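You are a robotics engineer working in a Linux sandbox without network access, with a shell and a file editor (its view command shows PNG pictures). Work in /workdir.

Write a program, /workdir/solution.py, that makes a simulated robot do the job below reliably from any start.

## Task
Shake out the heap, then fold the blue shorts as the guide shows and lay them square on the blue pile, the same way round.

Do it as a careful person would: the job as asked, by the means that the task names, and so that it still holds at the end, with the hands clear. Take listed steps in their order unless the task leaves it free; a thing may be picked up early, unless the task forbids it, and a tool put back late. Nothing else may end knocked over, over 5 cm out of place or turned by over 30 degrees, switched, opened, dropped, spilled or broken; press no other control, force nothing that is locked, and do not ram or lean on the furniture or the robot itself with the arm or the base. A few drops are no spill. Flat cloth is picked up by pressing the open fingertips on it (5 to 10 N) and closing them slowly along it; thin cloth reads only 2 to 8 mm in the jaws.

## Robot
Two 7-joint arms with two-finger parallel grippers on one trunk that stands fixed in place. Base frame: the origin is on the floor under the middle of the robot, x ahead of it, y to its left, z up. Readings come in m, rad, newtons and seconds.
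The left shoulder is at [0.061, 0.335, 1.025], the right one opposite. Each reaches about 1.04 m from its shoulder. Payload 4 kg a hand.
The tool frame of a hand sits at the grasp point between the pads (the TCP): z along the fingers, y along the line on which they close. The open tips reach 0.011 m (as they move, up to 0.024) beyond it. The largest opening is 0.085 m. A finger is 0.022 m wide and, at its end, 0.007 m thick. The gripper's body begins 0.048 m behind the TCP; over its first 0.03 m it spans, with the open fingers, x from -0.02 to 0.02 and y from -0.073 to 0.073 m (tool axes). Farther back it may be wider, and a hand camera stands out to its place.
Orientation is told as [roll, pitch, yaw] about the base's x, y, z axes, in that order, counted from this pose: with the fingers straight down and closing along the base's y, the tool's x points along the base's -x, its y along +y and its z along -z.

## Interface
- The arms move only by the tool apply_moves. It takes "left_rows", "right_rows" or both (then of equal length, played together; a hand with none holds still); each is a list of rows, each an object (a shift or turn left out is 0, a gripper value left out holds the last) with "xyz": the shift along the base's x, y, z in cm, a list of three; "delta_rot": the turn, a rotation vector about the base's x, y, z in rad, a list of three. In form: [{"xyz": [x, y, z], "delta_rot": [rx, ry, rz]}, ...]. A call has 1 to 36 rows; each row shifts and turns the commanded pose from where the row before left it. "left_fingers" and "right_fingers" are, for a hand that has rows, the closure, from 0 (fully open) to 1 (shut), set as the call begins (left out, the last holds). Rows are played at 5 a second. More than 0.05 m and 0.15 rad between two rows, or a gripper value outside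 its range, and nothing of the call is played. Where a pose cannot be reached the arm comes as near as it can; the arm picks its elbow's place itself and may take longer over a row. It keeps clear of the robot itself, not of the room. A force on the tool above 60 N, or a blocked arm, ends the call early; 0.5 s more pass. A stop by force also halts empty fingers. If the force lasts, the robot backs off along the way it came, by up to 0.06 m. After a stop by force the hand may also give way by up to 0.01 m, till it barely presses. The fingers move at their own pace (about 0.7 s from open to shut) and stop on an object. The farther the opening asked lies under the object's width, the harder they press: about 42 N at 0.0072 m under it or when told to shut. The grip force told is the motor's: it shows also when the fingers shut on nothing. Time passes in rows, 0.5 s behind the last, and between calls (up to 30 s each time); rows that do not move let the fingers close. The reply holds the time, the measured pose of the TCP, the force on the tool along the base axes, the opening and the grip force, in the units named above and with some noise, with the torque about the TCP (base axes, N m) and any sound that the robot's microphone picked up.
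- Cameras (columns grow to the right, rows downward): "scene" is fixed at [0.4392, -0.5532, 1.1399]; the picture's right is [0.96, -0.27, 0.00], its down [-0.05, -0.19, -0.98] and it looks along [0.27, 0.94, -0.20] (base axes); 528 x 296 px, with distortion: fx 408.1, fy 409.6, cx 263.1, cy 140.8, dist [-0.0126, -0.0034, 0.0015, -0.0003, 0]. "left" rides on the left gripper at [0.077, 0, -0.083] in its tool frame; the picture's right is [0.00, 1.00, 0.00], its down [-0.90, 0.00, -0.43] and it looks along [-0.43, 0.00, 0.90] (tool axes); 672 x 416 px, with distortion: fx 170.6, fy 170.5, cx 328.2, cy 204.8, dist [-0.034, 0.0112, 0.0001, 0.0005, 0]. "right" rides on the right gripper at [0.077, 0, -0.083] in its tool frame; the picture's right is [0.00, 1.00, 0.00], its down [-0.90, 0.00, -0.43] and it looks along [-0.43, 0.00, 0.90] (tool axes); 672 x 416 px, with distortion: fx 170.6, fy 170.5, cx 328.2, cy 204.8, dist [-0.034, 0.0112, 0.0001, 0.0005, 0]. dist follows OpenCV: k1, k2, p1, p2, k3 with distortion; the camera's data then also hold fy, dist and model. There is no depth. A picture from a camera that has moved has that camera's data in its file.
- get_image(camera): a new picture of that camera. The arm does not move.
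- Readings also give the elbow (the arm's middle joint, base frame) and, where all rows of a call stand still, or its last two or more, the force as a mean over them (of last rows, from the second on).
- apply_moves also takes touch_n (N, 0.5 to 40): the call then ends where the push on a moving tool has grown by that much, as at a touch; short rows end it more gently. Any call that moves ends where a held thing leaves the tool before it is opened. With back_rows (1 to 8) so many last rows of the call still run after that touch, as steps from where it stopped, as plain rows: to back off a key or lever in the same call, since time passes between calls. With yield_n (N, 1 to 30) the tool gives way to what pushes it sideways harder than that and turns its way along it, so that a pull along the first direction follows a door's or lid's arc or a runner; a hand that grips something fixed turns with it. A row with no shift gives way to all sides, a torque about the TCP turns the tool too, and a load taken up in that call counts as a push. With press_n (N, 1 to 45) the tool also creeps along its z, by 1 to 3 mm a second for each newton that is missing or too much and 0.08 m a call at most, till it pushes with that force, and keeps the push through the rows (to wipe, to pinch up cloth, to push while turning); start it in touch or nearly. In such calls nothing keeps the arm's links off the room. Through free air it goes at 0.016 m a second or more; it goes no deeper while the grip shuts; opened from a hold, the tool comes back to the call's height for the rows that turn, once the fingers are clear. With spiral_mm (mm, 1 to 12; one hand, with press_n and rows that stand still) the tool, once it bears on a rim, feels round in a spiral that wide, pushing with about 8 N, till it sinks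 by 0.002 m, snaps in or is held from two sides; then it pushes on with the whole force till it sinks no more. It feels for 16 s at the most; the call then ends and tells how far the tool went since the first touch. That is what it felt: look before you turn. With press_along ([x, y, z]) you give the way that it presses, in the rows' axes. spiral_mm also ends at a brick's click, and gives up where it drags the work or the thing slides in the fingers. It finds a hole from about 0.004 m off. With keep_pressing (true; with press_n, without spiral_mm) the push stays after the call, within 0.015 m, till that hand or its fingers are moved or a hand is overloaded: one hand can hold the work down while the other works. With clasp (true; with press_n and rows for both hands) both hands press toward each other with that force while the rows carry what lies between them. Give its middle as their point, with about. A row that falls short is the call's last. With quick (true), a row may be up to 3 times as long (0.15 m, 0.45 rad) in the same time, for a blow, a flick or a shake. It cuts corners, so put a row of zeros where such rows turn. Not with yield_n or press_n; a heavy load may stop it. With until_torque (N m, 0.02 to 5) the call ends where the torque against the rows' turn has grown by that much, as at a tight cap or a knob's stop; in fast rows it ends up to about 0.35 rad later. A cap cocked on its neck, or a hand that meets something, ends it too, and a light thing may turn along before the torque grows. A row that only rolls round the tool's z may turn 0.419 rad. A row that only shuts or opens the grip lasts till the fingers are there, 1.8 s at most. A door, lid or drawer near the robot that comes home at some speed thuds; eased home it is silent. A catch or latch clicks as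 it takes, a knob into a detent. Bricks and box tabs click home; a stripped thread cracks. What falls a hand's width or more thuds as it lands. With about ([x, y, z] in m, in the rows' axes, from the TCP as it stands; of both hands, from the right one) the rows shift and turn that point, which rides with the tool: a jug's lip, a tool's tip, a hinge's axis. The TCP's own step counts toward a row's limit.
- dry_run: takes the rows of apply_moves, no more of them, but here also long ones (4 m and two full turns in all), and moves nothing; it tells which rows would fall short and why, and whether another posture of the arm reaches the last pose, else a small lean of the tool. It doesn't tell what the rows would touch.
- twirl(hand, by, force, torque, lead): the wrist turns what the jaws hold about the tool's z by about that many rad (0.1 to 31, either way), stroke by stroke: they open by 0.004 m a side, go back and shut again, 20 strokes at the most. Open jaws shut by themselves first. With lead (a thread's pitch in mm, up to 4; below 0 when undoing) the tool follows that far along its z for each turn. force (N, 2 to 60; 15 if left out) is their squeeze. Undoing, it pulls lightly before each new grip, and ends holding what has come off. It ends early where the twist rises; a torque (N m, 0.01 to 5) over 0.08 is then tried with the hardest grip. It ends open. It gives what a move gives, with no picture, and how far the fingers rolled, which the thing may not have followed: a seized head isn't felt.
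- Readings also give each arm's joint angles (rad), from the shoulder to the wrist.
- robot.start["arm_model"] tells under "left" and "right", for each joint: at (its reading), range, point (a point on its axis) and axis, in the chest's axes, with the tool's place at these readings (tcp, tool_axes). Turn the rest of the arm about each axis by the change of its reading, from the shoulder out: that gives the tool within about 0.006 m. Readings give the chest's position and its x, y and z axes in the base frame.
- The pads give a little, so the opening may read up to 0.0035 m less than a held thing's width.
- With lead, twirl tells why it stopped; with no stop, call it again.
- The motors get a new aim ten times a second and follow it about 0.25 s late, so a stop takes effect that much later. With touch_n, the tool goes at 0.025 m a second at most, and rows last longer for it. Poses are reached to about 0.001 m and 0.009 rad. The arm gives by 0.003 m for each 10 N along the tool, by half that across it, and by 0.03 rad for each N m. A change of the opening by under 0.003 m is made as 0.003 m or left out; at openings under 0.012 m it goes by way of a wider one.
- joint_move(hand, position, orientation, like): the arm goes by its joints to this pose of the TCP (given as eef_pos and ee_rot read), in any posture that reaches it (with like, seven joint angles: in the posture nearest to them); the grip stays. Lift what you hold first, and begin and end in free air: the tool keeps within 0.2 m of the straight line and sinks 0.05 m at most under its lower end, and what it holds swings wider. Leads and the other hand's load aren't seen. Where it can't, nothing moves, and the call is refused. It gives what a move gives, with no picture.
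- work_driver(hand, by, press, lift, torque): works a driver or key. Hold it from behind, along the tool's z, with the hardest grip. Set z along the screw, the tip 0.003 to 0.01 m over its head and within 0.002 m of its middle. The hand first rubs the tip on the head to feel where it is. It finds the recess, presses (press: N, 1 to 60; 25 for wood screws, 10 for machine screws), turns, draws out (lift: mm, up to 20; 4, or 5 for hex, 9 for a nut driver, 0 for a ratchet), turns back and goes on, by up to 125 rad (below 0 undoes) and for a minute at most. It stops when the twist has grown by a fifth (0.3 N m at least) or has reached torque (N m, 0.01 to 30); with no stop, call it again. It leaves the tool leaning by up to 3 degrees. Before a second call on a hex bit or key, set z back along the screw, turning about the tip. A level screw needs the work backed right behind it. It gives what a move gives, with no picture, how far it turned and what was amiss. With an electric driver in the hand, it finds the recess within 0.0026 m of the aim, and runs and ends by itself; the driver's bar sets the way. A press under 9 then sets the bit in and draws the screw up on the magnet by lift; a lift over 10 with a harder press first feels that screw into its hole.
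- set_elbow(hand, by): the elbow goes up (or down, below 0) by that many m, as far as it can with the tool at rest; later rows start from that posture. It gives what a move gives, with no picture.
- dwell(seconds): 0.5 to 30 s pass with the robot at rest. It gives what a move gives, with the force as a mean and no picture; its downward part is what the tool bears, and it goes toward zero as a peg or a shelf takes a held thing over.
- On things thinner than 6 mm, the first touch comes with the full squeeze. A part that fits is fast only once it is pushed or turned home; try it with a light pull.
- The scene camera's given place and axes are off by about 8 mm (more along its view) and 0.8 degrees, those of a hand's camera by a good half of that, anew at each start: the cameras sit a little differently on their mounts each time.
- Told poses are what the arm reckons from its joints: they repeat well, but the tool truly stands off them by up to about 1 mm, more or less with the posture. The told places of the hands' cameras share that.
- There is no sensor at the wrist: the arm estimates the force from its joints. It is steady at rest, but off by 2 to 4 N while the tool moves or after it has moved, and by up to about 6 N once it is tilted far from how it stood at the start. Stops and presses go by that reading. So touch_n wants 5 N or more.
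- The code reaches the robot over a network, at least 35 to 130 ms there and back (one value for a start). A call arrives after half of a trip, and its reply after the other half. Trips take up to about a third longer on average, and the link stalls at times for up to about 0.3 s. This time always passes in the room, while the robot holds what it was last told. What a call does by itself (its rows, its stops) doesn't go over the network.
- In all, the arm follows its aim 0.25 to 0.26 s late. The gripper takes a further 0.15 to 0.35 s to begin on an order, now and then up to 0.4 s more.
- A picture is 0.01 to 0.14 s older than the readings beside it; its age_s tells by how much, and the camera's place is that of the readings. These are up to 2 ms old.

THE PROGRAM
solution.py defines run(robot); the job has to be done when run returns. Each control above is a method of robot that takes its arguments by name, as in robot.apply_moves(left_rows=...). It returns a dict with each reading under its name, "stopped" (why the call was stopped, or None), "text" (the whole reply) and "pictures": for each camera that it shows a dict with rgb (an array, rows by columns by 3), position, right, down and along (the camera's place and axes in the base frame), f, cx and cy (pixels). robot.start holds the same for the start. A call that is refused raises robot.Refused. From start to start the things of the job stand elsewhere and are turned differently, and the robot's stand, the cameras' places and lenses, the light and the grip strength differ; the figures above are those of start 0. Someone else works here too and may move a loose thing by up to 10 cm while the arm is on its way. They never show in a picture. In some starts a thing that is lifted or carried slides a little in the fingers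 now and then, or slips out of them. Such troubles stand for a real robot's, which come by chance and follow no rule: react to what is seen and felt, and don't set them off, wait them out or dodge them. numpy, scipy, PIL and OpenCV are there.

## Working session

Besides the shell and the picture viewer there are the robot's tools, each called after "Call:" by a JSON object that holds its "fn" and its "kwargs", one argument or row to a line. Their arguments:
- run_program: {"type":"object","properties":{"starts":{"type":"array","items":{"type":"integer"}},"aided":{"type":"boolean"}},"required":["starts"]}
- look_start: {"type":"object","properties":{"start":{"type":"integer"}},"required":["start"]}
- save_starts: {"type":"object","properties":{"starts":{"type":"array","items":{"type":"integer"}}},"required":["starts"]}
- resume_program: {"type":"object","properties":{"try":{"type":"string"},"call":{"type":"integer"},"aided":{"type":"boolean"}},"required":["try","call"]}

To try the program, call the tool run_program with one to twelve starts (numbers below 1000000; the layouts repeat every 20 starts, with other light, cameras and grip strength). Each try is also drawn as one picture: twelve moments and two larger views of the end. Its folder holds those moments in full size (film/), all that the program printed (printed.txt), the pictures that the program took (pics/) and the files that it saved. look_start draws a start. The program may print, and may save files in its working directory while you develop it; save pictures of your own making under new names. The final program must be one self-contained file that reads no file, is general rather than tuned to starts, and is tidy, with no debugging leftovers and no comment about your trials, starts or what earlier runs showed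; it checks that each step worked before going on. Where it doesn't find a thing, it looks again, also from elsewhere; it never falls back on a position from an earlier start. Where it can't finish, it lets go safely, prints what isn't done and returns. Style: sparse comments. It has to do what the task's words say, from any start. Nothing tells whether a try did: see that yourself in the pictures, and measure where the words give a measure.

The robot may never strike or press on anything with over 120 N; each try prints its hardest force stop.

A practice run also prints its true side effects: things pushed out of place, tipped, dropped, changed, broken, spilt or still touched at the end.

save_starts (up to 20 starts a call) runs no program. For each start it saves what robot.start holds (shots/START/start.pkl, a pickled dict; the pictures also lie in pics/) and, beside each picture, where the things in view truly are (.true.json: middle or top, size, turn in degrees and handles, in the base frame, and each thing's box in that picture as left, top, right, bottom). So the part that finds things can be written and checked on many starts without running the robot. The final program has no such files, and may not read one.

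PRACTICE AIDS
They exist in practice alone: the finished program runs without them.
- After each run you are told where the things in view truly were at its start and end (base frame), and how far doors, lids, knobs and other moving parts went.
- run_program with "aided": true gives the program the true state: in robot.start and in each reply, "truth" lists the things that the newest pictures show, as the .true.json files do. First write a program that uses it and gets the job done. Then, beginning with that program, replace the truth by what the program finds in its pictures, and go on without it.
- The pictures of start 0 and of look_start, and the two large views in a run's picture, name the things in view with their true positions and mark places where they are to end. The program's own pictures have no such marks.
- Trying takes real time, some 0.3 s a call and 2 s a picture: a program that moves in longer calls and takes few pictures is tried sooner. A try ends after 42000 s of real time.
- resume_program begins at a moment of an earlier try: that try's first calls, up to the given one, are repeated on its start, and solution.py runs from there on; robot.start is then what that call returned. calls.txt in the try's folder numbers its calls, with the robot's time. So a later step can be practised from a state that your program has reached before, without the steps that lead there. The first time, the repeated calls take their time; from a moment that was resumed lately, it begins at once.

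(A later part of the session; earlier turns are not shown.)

```bash
cd /workdir; cat src/b_see.py src/e_run.py src/y_dbg.py src/z_exp.py src/z_dry.py src/z_reach.py
```

```text
# ---------------------------------------------------------------- seeing

RES = 0.002
GRID = np.dstack(np.meshgrid(np.arange(0.34, 1.06, RES), np.arange(-0.86, 0.88, RES), indexing="ij"))


def project(pic, points):
    d = points - pic["position"]
    depth = d @ pic["along"]
    x, y = (d @ pic[k] / np.maximum(depth, 1e-3) for k in ("right", "down"))
    k1, k2, p1, p2, k3 = pic["dist"]
    r2 = np.minimum(x * x + y * y, 20)
    gain = 1 + k1 * r2 + k2 * r2 ** 2 + k3 * r2 ** 3
    u = pic["f"] * (x * gain + 2 * p1 * x * y + p2 * (r2 + 2 * x * x)) + pic["cx"]
    v = pic["fy"] * (y * gain + p1 * (r2 + 2 * y * y) + 2 * p2 * x * y) + pic["cy"]
    hidden = (depth < 0.01) | (r2 > 7)
    return (np.where(hidden, -1e3, c).astype(np.float32) for c in (u, v))


def sample(image, points):
    cells = (np.asarray(points) - GRID[0, 0]) / RES
    return map_coordinates(image.astype(np.float32, copy=False), np.moveaxis(cells, -1, 0), order=1)


def disc(radius):
    n = 2 * round(radius / RES) + 1
    return cv2.getStructuringElement(cv2.MORPH_ELLIPSE, (n, n))


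def fill(polygon, margin=0.0):
    mask = np.zeros(GRID.shape[:2], np.uint8)
    cv2.fillPoly(mask, [np.round((polygon - GRID[0, 0])[:, ::-1] / RES * 16).astype(np.int32)], 1, shift=4)
    return cv2.dilate(mask, disc(margin)) > 0


def area(mask):
    return np.count_nonzero(mask) * RES ** 2


def largest(mask):
    mask = cv2.morphologyEx(mask.astype(np.uint8), cv2.MORPH_OPEN, disc(0.004))
    n, labels, stats, _ = cv2.connectedComponentsWithStats(mask)
    return labels == (1 + stats[1:, 4].argmax() if n > 1 else -1)


def outline(mask):
    """The edge of a mask, counter-clockwise, a point every RES."""
    contour = max(cv2.findContours(mask.astype(np.uint8), cv2.RETR_EXTERNAL, cv2.CHAIN_APPROX_NONE)[0], key=len)
    edge = gaussian_filter1d(contour[:, 0, ::-1] * RES + GRID[0, 0], 1.0, axis=0, mode="wrap")
    if (left_of(edge) * np.roll(edge, -1, 0)).sum() < 0:
        edge = edge[::-1]
    run = np.r_[0, np.cumsum(norm(np.diff(edge, axis=0)))]
    return np.column_stack([np.interp(np.arange(0, run[-1], RES), run, c) for c in edge.T])


def inward(mask, tip, radius=0.05):
    points = GRID[mask]
    return unit(points[norm(points - tip) < radius].mean(0) - tip)


def farthest(points, direction):
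    reach = points @ direction
    ends = points[reach > reach.max() - 0.003]
    return ends[norm(ends - ends.mean(0)).argmin()]


class View:
    """Pictures from a hand at rest, redrawn as a map of the plane at height z; error is that of the camera's place."""

    def __init__(self, pics, z=TABLE + 0.005, error=0.0):
        pic = dict(pics[-1], position=np.asarray(pics[-1]["position"]) - error)
        u, v = project(pic, np.dstack([GRID, np.full(GRID.shape[:2], z)]))
        rows, columns = pic["rgb"].shape[:2]
        fingers = np.clip(228 + 0.6 * (np.abs(u - pic["cx"]) - 95), 228, rows - 2)
        self.eye, self.z = pic["position"], z
        self.seen = (u > 1) & (u < columns - 2) & (v > 1) & (v < fingers)
        rgb = np.mean([p["rgb"] for p in pics], 0, dtype=np.float32)
        red, _, blue = cv2.split(cv2.GaussianBlur(rgb, (0, 0), 0.9))
        self.blue = (cv2.remap((blue - red) / (blue + red + 15), u, v, cv2.INTER_LINEAR) > 0.07) & self.seen
        shade = cv2.GaussianBlur(cv2.remap(np.log(rgb.sum(2) + 10), u, v, cv2.INTER_CUBIC), (0, 0), 1.3)
        inside = cv2.erode(self.blue.astype(np.uint8), disc(0.008))
        self.bends = [cv2.Sobel(shade, -1, dy, 2 - dy, ksize=3) / 4 * inside for dy in range(3)]

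    def behind(self, pile, margin=0.018):
        """The part of the map that the pile covers."""
        foot = place(FOLDED, pile)
        top = self.eye[:2] + (foot - self.eye[:2]) * (self.eye[2] - self.z) / (self.eye[2] - PILE_TOP)
        return fill(foot, margin) | fill(top, margin)

    def line(self, points, across):
        """How clearly a dark line passes through the points, square to across; 1 is a stitched seam."""
        xx, xy, yy = (sample(b, points) for b in self.bends)
        a, b = across[..., 0], across[..., 1]
        sharp = xx * a * a + 2 * xy * a * b + yy * b * b
        return np.clip((sharp - np.abs(xx + yy - sharp)) / 0.008, 0, 1)


def shift_between(first, second):
    """How far the cloth in the second view lies from where it lies in the first; both are from one place."""
    common = cv2.erode((first.seen & second.seen).astype(np.uint8), disc(0.03)) * (norm(GRID - first.eye[:2]) < 0.27)
    images = [cv2.GaussianBlur(view.blue.astype(np.float32), (0, 0), 3) for view in (first, second)]
    try:
        match, warp = cv2.findTransformECC(*images, np.eye(2, 3, dtype=np.float32), cv2.MOTION_TRANSLATION,
                                           (cv2.TERM_CRITERIA_COUNT, 30, 0), common, 1)
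    except cv2.error:
        return None
    return warp[::-1, 2] * RES if match > 0.97 else None


def refine(view, shape, pose, hidden=None):
    """Moves a clockwise shape from pose onto the edge of the blue.

    Returns its pose, the points along it that are in view, and how far the blue reaches beyond each."""
    sides = [(a + k * (b - a), left_of(unit(b - a))) for a, b in zip(shape, np.roll(shape, -1, 0))
             for k in np.arange(0.015, norm(b - a) - 0.012, 0.01) / norm(b - a)]
    points, normals = map(np.array, zip(*sides))
    rays = points + np.arange(-0.03, 0.04, 0.001)[:, None, None] * normals
    terms = np.column_stack([normals, (left_of(points) * normals).sum(1), np.ones(len(points))])
    grown = -0.004
    for _ in range(8):
        beyond = sample(view.blue, place(rays, pose)).sum(0) * 0.001 - 0.03
        clear = np.ones(len(points), bool) if hidden is None else ~sample(hidden, place(rays, pose)).any(0)
        weight = clear / (1 + ((beyond - grown) / 0.008) ** 2)
        x, y, turn, grown = np.linalg.lstsq(terms * weight[:, None], beyond * weight, rcond=None)[0]
        pose = vec(*place([x, y], pose), pose[2] + turn)
    return pose, points[clear], (beyond - np.clip(grown, -0.012, 0.003))[clear]


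def fit_pile(view, near=None):
    """The pose of the pile and the share of its outline that is seen there."""
    score = np.where(view.seen, view.blue * 2.0 - 1, 0).astype(np.float32)[::2, ::2]
    allowed = True if near is None else norm(GRID[::2, ::2] - near[:2]) < 0.14
    best = (-1.0, ())
    for angle in np.arange(-0.8, 0.8, 0.05):
        shape = np.zeros((131, 131), np.uint8)
        corners = place(0.96 * FOLDED, vec(0, 0, angle)) / (2 * RES) + 65
        cv2.fillPoly(shape, [np.round(corners[:, ::-1] * 16).astype(np.int32)], 1, shift=4)
        ring = cv2.dilate(shape, np.ones((9, 9))) - shape
        fit = cv2.filter2D(score, -1, shape.astype(np.float32) - ring, borderType=cv2.BORDER_CONSTANT)
        fit = fit * allowed / (shape.sum() + ring.sum())
        i, j = np.unravel_index(fit.argmax(), fit.shape)
        best = max(best, (fit[i, j], (*GRID[2 * i, 2 * j], angle)))
    pose, _, beyond = refine(view, FOLDED, np.array(best[1]))
    return pose, np.mean(np.abs(beyond) < 0.007)


def find_waist(view, mask):
    """Finds the centre seam meeting the waistband's stitching along the near edge of the cloth.

    Returns the waist's pose (its middle, looking down the seam), its left and right corner, and how clear it is."""
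    edge = outline(mask)
    n = len(edge)
    normal = left_of(unit(np.roll(edge, -10, 0) - np.roll(edge, 10, 0)))
    depths = np.arange(0.024, 0.057, 0.002)[:, None, None]
    band = view.line(edge + depths * normal, normal).max(0)
    beside = [np.mean([np.roll(band, side * k) for k in range(5, 50)], 0) for side in (1, -1)]
    straight = norm(np.roll(edge, 50, 0) - np.roll(edge, -50, 0)) > 0.16
    slants = np.arange(-0.45, 0.46, 0.03)
    steps = np.arange(0.015, 0.15, 0.004)[:, None, None]
    seams = []
    for slant in slants:
        axis = normal * np.cos(slant) + left_of(normal) * np.sin(slant)
        ray = view.line(edge + BAND_WIDTH * normal + steps * axis, left_of(axis))
        seams.append((ray + maximum_filter1d(ray, 3, axis=1, mode="wrap")).mean(0) / 2 * (axis[:, 0] > 0.82))
    score = np.min([np.max(seams, 0), *beside], 0) * straight
    i = score.argmax()
    angle = heading(normal[i]) + slants[np.argmax(seams, 0)[i]]
    middle = edge[i] + BAND_WIDTH * (normal[i] - way(angle))
    bulge = ((np.roll(edge, -12, 0) + np.roll(edge, 12, 0) - 2 * edge) * normal).sum(1)
    arcs = np.arange(50, 115)
    corners = []
    for side in (-1, 1):
        where = (i + side * arcs) % n
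        corners.append(edge[where[np.argmax(bulge[where] - 0.1 * np.abs(arcs * RES - 0.18))]])
    return vec(*middle, wrap(angle)), np.array(corners), score[i]


def find_hems(mask, waist):
    """Each leg's inner and outer hem corner, left leg first; no inner ones unless a gap runs up to the crotch."""
    edge = outline(mask)
    edge = np.roll(edge, -norm(edge - waist[:2]).argmin(), 0)
    along, aside = local(edge, waist).T
    outer = [np.argmax(along + 0.8 * side * aside) for side in (1, -1)]
    between = np.arange(outer[1], outer[0])
    if len(between) < 50:
        return None, edge[outer]
    notch = between[np.argmin(along[between] + (np.abs(aside[between]) > 0.07))]
    if not (0.22 < along[notch] < 0.37 and abs(aside[notch]) < 0.05):
        return None, edge[outer]
    inner = [leg[np.argmax(along[leg] - 0.9 * side * aside[leg])]
             for side, leg in ((1, np.arange(notch, outer[0] + 1)), (-1, np.arange(outer[1], notch + 1)))]
    return edge[inner], edge[outer]


def find_fold(view, held, hidden):
    """The pose of the halved shorts near held and the ends of their second fold, or None unless leg lies on leg."""
    pose, points, beyond = refine(view, HALVED, held, hidden)
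    line = np.column_stack([np.full(360, FOLD_LINE), np.arange(360) * 0.001 - 0.04])
    on_cloth = line[sample(view.blue, place(line, pose)) > 0.5]
    a, s = points.T
    parts = [a < 0.004, (s < 0.001), (s > 0.18) & (a > 0.004) & (a < 0.2), (s > 0.18) & (a > 0.2) & (a < 0.445), a > 0.45, (s < 0.045) & (s > 0.001) & (a > 0.26)]
    global SIZES; SIZES = (local(pose[:2], held), wrap(pose[2] - held[2]), np.mean(np.abs(beyond) < 0.015), on_cloth[[0, -1], 1] if len(on_cloth) else None,
                           [round(1000 * np.median(beyond[p])) if p.any() else None for p in parts], beyond.max())
    if not 225 < len(on_cloth) < 305 or np.mean(np.abs(beyond) < 0.02) < 0.6:
        return None
    return pose, place(on_cloth[[0, -1]], pose)


def judge(view, pile):
    """How far the cloth on the pile sticks out beyond it, and how clearly a waistband shows in its place."""
    x, y = local(outline(largest(view.blue & fill(place(FOLDED, pile), 0.2))), pile).T
    directions = way(np.arange(8) * np.pi / 4).T
    out = ((np.column_stack([x, y]) @ directions).max(0) - (FOLDED @ directions).max(0))
    run = np.arange(0.02, 0.13, 0.004)
    band = max(view.line(place(np.column_stack([depth + slant * (run - 0.075), run]), pile), way(pile[2] - slant)).mean()
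               for depth in BAND_X - BAND_WIDTH + np.arange(-0.022, 0.025, 0.002) for slant in np.arange(-0.24, 0.25, 0.03))
    return out, band


def run(robot):
    job = Job(robot)
    step = job.begin
    for _ in range(MOST_STEPS):
        try:
            step = step()
        except Trouble as trouble:
            print("Trying again:", trouble)
            step = job.recover
        if step is None:
            break
    else:
        job.give_up()
    print("Not done: " + job.lack if job.lack else "The shorts lie folded on their pile.")


# ================================================================ practice wrapper
import time, traceback
STARTS = {0: [0.4039, 0.48, 1.1049], 1: [0.3021, 0.4518, 1.0529], 2: [0.4949, 0.5665, 1.0173], 3: [0.2954, 0.4555, 1.093], 4: [0.3646, 0.5072, 1.0298], 5: [0.4253, 0.5455, 1.1055], 6: [0.4376, 0.58, 1.1059], 7: [0.4379, 0.6115, 1.0493], 8: [0.415, 0.6058, 1.061], 9: [0.4703, 0.5301, 1.0746], 10: [0.5094, 0.5539, 1.0109], 11: [0.4511, 0.5976, 0.9967], 12: [0.4482, 0.489, 1.0461], 13: [0.4095, 0.5127, 1.1056], 14: [0.4457, 0.5342, 1.0975], 15: [0.4187, 0.6063, 1.0518], 16: [0.4122, 0.4725, 1.0924], 17: [0.33, 0.4812, 1.0245], 18: [0.4308, 0.5578, 1.0819], 19: [0.4559, 0.5987, 1.059]}
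T0 = time.time()


class Stop(Exception):
    pass


def short(a):
    if isinstance(a, dict):
        return {k: short(v) for k, v in a.items()}
    if isinstance(a, np.ndarray):
        return np.round(a, 3).tolist()
    if isinstance(a, (list, tuple)):
        return [short(x) for x in a]
    return round(float(a), 3) if isinstance(a, (float, np.floating)) else a


class Spy:
    def __init__(s, robot, cap):
        s.robot, s.start, s.Refused, s.n, s.cap, s.r, s.truth = robot, robot.start, robot.Refused, 0, cap, robot.start, None
        s.lines, s.brief, s.pics = [], [], 0

    def say(s, *a, brief=False):
        line = "#%d t=%.0f " % (s.n, s.r["clock"]) + " ".join(str(short(x)) for x in a)
        s.lines.append(line)
        if brief:
            s.brief.append(line[:150])
        open("log.txt", "w").write("\n".join(s.lines) + "\n")

    def __getattr__(s, name):
        def call(**kw):
            if s.r["clock"] > s.cap and name != "get_image":
                raise Stop()
            s.n += 1
            r = getattr(s.robot, name)(**kw)
            s.truth = r.get("truth") or s.truth
            if name == "get_image":
                s.pics += 1
            else:
                s.r = r
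                extra = [l[:260] for l in r["text"].split("\n") if not l.startswith(("left_", "right_", "chest", "clock", "left joints", "right joints", "stops so far"))]
                s.say("  .", name[:5], [(r[h + "_eef_pos"], round(r[h + "_gripper_width"] * 1e3, 1), np.array(r[h + "_force"]).round(), np.array(r[h + "_joint angles"]).round(1)) for h in HANDS], extra or "")
            return r
        return call


def note(self, tag, *a):
    spy = self.arms.robot
    if tag in ("hang1", "hang2", "laid2", "placed"):
        spy.get_image(camera="scene")
    if tag == "closed":
        spy.get_image(camera="right")
    t = [t for t in spy.truth or [] if t["name"] == "blue shorts"]
    spy.say(tag, 'p%d' % (spy.pics - 1), *a)
    if tag == "pile":
        spy.say("    true", [(t["centre"], t["yaw"]) for t in spy.truth or [] if t["name"].startswith("folded")])
    elif t:
        spy.say("    true", t[0]["own_corners"], t[0]["neck"], t[0]["lies_open"], t[0]["top_z"])
    if tag in ("survey", "placed"):
        spy.brief.append("@%.0f" % spy.r["clock"] + ("(%.2f)" % t[0]["lies_open"] if t and tag == "survey" else ""))


Job.note = note


CAP = 330


def variant(k):
    return {"finish": (1.0, 1.45)[k % 2], "gap1": (0.05, 0.05, 0.038, 0.038)[k % 4], "left": (0.025, 0.015, 0.032)[k % 3]}


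def run(robot):
    k = min(STARTS, key=lambda i: norm(vec(*STARTS[i]) - robot.start["left_eef_pos"]))
    V.update(variant(k))
    spy = Spy(robot, CAP)
    spy.say(k, V, brief=True)
    job = Job(spy)
    step = job.begin
    try:
        for _ in range(60):
            name = getattr(step, "func", step).__name__
            spy.say("STEP", name)
            spy.brief.append(name)
            try:
                step = step()
            except Trouble as trouble:
                spy.say("TROUBLE", str(trouble)[:70], brief=True)
                step = job.recover
            if step is None:
                break
    except Stop:
        pass
    except Exception:
        spy.brief.append(traceback.format_exc()[-700:])
    print(" ".join(spy.brief), "| LACK" if job.lack else "| OK", "real", int(time.time() - T0))


def run(robot):
    spy = Spy(robot, 400)
    job = Job(spy)
    arms = job.arms
    real_grip, real_bear = Arms.grip, Arms.bear_on
    Arms.has_cloth = lambda self, hand: True
    Arms.width = lambda self, hand: 0.008
    def grip(self, gaps, rows=1, **args):
        args.pop("press_n", None); args.pop("press_along", None)
        real_grip(self, gaps, rows, **args)
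    def bear_on(self, poses, gaps, force=7):
        real_bear(self, raised(poses, 0.005), gaps, force)
    Arms.grip, Arms.bear_on = grip, bear_on
    real_look = Job.look
    def look(self, hand, shots=1):
        real_look(self, hand)
        self.mask = fill(place(FOLDED, vec(0.6, -0.4, 0)))
        return True
    Job.look = look
    Job.decide = lambda self: None
    def step(name, f, *a):
        spy.say("=====", name)
        try:
            return f(*a)
        except Trouble as e:
            spy.say("TROUBLE", name, e, brief=True)
            arms.holding = set()
    k = min(STARTS, key=lambda i: norm(vec(*STARTS[i]) - robot.start["left_eef_pos"]))
    V.update({"finish": (1.0, 1.45)[k % 2], "gap1": 0.05, "left": 0.025})
    spy.say(k, V, brief=True)
    try:
        Arms.calibrate = lambda *a: True
        job.begin()
        job.survey()
        step("spread", job.spread, vec(0.52, -0.42, 0.1), place([[0, .18], [0, -.18]], vec(0.52, -0.42, 0.1)))
        pose = vec(0.455, arms.lane_y if hasattr(arms, "lane_y") else (-0.375 if job.pile[1] < -0.02 else -0.34), (0.04, 0.0, -0.03)[k % 3])
        nxt = step("fold1", job.fold_legs, pose, place([[.45, .04], [.45, -.04]], pose))
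        held = nxt.args[0]
        job.view.blue = fill(place(HALVED, held + vec(0.01, -0.01, 0.05))) | fill(place(FOLDED, job.pile))
        step("fold2", job.fold_onto_pile, held)
    except Stop:
        pass
    except Exception:
        spy.brief.append(traceback.format_exc())
    print("\n".join(spy.brief))


def run(robot):
    spy = Spy(robot, 900)
    job = Job(spy)
    arms = job.arms
    k = min(STARTS, key=lambda i: norm(vec(*STARTS[i]) - robot.start["left_eef_pos"]))
    job.pile = vec(0.66, 0.0, 0)
    arms.untangle("left", station(0.45))
    arms.untangle("right", station(0.0))
    def pose(spot, yaw, tilt):
        axes = tool(yaw, tilt * way(yaw))
        return spot - FINGERTIP * axes[:, 2] + at(0.01 * tilt * way(yaw), 0.011 * np.sin(tilt)), axes
    cases = {0: [(0.49, -0.345, 0.0, t, 0.87) for t in (0.7, 0.85, 1.0)] + [(0.49, -0.355, -0.15, t, 0.87) for t in (0.6, 0.75, 0.9)],
             1: [(0.49, -0.32, 0.0, t, 0.87) for t in (0.55, 0.7, 0.85)] + [(0.49, -0.355, -0.3, t, 0.87) for t in (0.55, 0.7, 0.85)],
             2: [(0.50, -0.335, 0.0, t, 0.71) for t in (0.7, 0.85)] + [(0.51, -0.335, -0.15, t, 0.71) for t in (0.6, 0.75)] + [(0.52, -0.335, -0.3, t, 0.71) for t in (0.55, 0.7)],
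             3: [(0.49, -0.29, 0.0, t, 0.87) for t in (0.45, 0.6, 0.75)] + [(0.47, -0.345, -0.1, t, 0.87) for t in (0.55, 0.7, 0.85)]}[k]
    for x, y, yaw, tilt, xr in cases:
        try:
            job.stand_back([job.lifted()])
            left = pose(vec(x, y, 0.745), yaw, tilt)
            axis = way(yaw if xr < 0.8 else 0.0)
            right = touch("right", at(vec(x, y) + (xr - x) * axis, 0.745), left_of(axis), 0.55 if xr > 0.8 else 0.0)[0]
            poses = {"left": left, "right": right}
            miss = arms.follow([raised(poses, 0.07), dict(raised(poses, 0.02), step=0.05), dict(raised(poses, 0.002), step=0.018)], gaps={"left": 0.045, "right": 0.085})
            err = [norm(Rotation.from_matrix(arms.pose(h)[1] @ poses[h][1].T).as_rotvec()) for h in HANDS]
            spy.say("CASE", x, y, yaw, tilt, xr, "over", overreach("left", vec(x, y, 0.745), left[1]), "miss", miss, err, brief=True)
        except Trouble as e:
            spy.say("CASE", x, y, yaw, tilt, xr, "TROUBLE", e, brief=True)
    job.stand_back([job.lifted()])
    print("\n".join(spy.brief))
```

```bash
cd /workdir; cat dev/lg.py dev/tv.py dev/env.py dev/fin.py; ls runs runs/024* | head -60; ls runs/023*
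```

```text
import sys,re,ast,glob
f=glob.glob(f"runs/{sys.argv[1]}_start{sys.argv[2]}/**/log.txt",recursive=True)[0]
lo,hi=(int(sys.argv[3]),int(sys.argv[4])) if len(sys.argv)>3 else (0,9999)
for l in open(f):
    m=re.match(r"#(\d+) t=(\d+)   \. (\w+) (\[\[.*?\]\]\]) ?(.*)",l)
    n=int(l.split()[0][1:])
    if not lo<=n<=hi: continue
    if m:
        d=ast.literal_eval(m[4]); s=''
        for h in d: s+=' | %.3f %.3f %.3f w%.1f F%d q %s'%(*h[0],h[1],sum(x*x for x in h[2])**.5,' '.join('%.1f'%q for q in h[3]))
        e=m[5].replace("hand out of reach, approached as far as the arm can:","").replace("the arm would meet the other arm","ARM").replace("short by","")
        print('#'+m[1],m[2]+s,e[:230])
    else: print(l.strip()[:230])
"""tv.py RUN spec [box] [res] [cols] ; spec = start:tag[:k],... (start * = all; tag may be pN; k index or *), top views -> v/b.png"""
import sys,glob,os,re; sys.path.insert(0,'dev')
from viz import *
def pics(r): return [os.path.basename(f)[:-4] for f in sorted(glob.glob(r+'/pics/*.png')) if not os.path.basename(f).startswith('000')]
def tags(r):
    out=[]
    for l in open(r+'/log.txt'):
        m=re.match(r"#(\d+) t=(\d+) (\w+) p(\d+) ?(.*)",l)
        if m: out.append((m[3],int(m[4]),int(m[2]),m[5]))
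    return out
def runs(R,st='*'): return sorted(glob.glob(f"runs/{R}_start{st}"),key=lambda r:int(r.split('start')[1]))
if __name__=="__main__":
    R=sys.argv[1]
    box=[float(a) for a in sys.argv[3].split(',')] if len(sys.argv)>3 and sys.argv[3]!='-' else [0.38,1.0,-0.80,-0.04]
    res=float(sys.argv[4]) if len(sys.argv)>4 else 0.0017
    cols=int(sys.argv[5]) if len(sys.argv)>5 else 4
    z=float(sys.argv[6]) if len(sys.argv)>6 else 0.74
    a=[]
    for sp in sys.argv[2].split(','):
        st,tag,*k=sp.split(':')
        for r in runs(R,st):
            ps=pics(r)
            if re.fullmatch(r'p-?\d+',tag): T=[(tag,int(tag[1:]),0,'')]
            else:
                T=[t for t in tags(r) if t[0]==tag]
                if k and k[0]!='*': T=T[int(k[0]):][:1]
            for t in T:
                p=load(r,ps[t[1]])
                if 'scene' in ps[t[1]] or (len(k)>1 and k[1]=='raw'):
                    H,W=len(np.arange(box[1],box[0],-res)),len(np.arange(box[3],box[2],-res))
                    im=np.zeros((H,W,3),np.uint8); s=cv2.resize(p['rgb'][:,:,::-1],(W,int(W*p['rgb'].shape[0]/p['rgb'].shape[1]))); im[:len(s)]=s[:H]
                else: im=ortho(p,z=z,x=box[:2],y=box[2:],res=res)
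                im=cv2.convertScaleAbs(im,alpha=170/max(60,np.percentile(im.mean(2),75)))
                cv2.putText(im,f"s{r.split('start')[1]} {t[0]} p{t[1]} t{t[2]}",(40,30),0,0.55,(0,0,255),2); a.append(im)
    cols=min(cols,len(a))
    while len(a)%cols: a.append(a[0]*0)
    cv2.imwrite('v/b.png',np.vstack([np.hstack(a[i:i+cols]) for i in range(0,len(a),cols)]))
import sys,re,ast,glob,numpy as np,cv2
sys.path.insert(0,'dev'); import viz,tv
exec(open('src/a_base.py').read()+open('src/b_see.py').read()+open('src/c_arm.py').read()+open('src/d_job.py').read(),globals())
def L(run,k):
    p=viz.load(run,tv.pics(run)[k])
    for q in ("position","right","down","along"): p[q]=np.array(p[q])
    return p
def lines(run): return open(run+'/log.txt').read().split('\n')
def vals(l): 
    s=re.sub(r"^#\d+ t=\d+ +\w+ (p\d+ )?","",l)
    return ast.literal_eval("["+re.sub(r"(?<=[\]\w}]) (?=[\[\w{-])",", ",s)+"]")
def cam_err(run):
    for l in lines(run):
        if ' calib ' in l: return {k:np.array(v) for k,v in vals(l)[0].items()}
    return both(np.zeros(3))
def station_view(run,k,hand,z=TABLE+0.005,shots=2):
    return View([L(run,i) for i in range(k-shots+1,k+1)],z,station(0)[1]@cam_err(run)[hand])
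def pile_at(run,k):
    best=None
    for l in lines(run):
        m=re.match(r"#\d+ t=\d+ pile p(\d+) ",l)
        if m and int(m[1])<=k and vals(l)[1]>0.6: best=np.array(vals(l)[0])
    return best
import sys,glob,os; sys.path.insert(0,'dev')
from viz import *
import tv
r=sys.argv[1] if '/' in sys.argv[1] else glob.glob(f'runs/{sys.argv[1]}_start*')[0]
ps=tv.pics(r); n=int(sys.argv[2]) if len(sys.argv)>2 else 6
a=[]
for nm in ps[-n:]:
    p=load(r,nm); im=p['rgb'][:,:,::-1]
    if 'scene' in nm: im=cv2.resize(im[60:,150:],(672,416),interpolation=cv2.INTER_CUBIC)
    elif p['position'][2]>1.1: im=cv2.resize(ortho(p,z=0.78,x=[0.46,0.46+0.416],y=[p['position'][1]-0.336,p['position'][1]+0.336],res=0.001),(672,416))
    else: im=cv2.resize(im[40:290,134:538],(672,416),interpolation=cv2.INTER_CUBIC)
    a.append(cv2.convertScaleAbs(np.ascontiguousarray(im),alpha=170/max(60,np.percentile(im.mean(2),75))))
while len(a)%3: a.append(a[0]*0)
cv2.imwrite('v/b.png',np.vstack([np.hstack(a[i:i+3]) for i in range(0,len(a),3)]))
runs:
002_start1
003_start0
004_start0
005_start0
005_start1
005_start2
006_start2
007_start2
008_start0
008_start1
008_start13
008_start14
008_start19
008_start2
008_start3
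008_start4
008_start5
008_start6
008_start8
008_start9
009_start0
009_start16
009_start2
010_start0
010_start1
010_start16
010_start2
011_start0
011_start1
011_start10
011_start11
011_start2
011_start3
011_start4
011_start5
011_start6
011_start7
011_start8
011_start9
012_start2
013_start2
014_start2
015_start2
016_start2
017_start0
017_start16
017_start17
017_start19
017_start2
017_start3
018_start0
018_start16
018_start17
018_start19
018_start2
018_start3
019_start0
019_start1
019_start16
runs/023_start0:
calls.txt
film
film.png
log.txt
pics
printed.txt
solution.py

runs/023_start1:
calls.txt
film
film.png
log.txt
pics
printed.txt
solution.py

runs/023_start2:
calls.txt
film
film.png
log.txt
pics
printed.txt
solution.py

runs/023_start3:
calls.txt
film
film.png
log.txt
pics
printed.txt
solution.py
```

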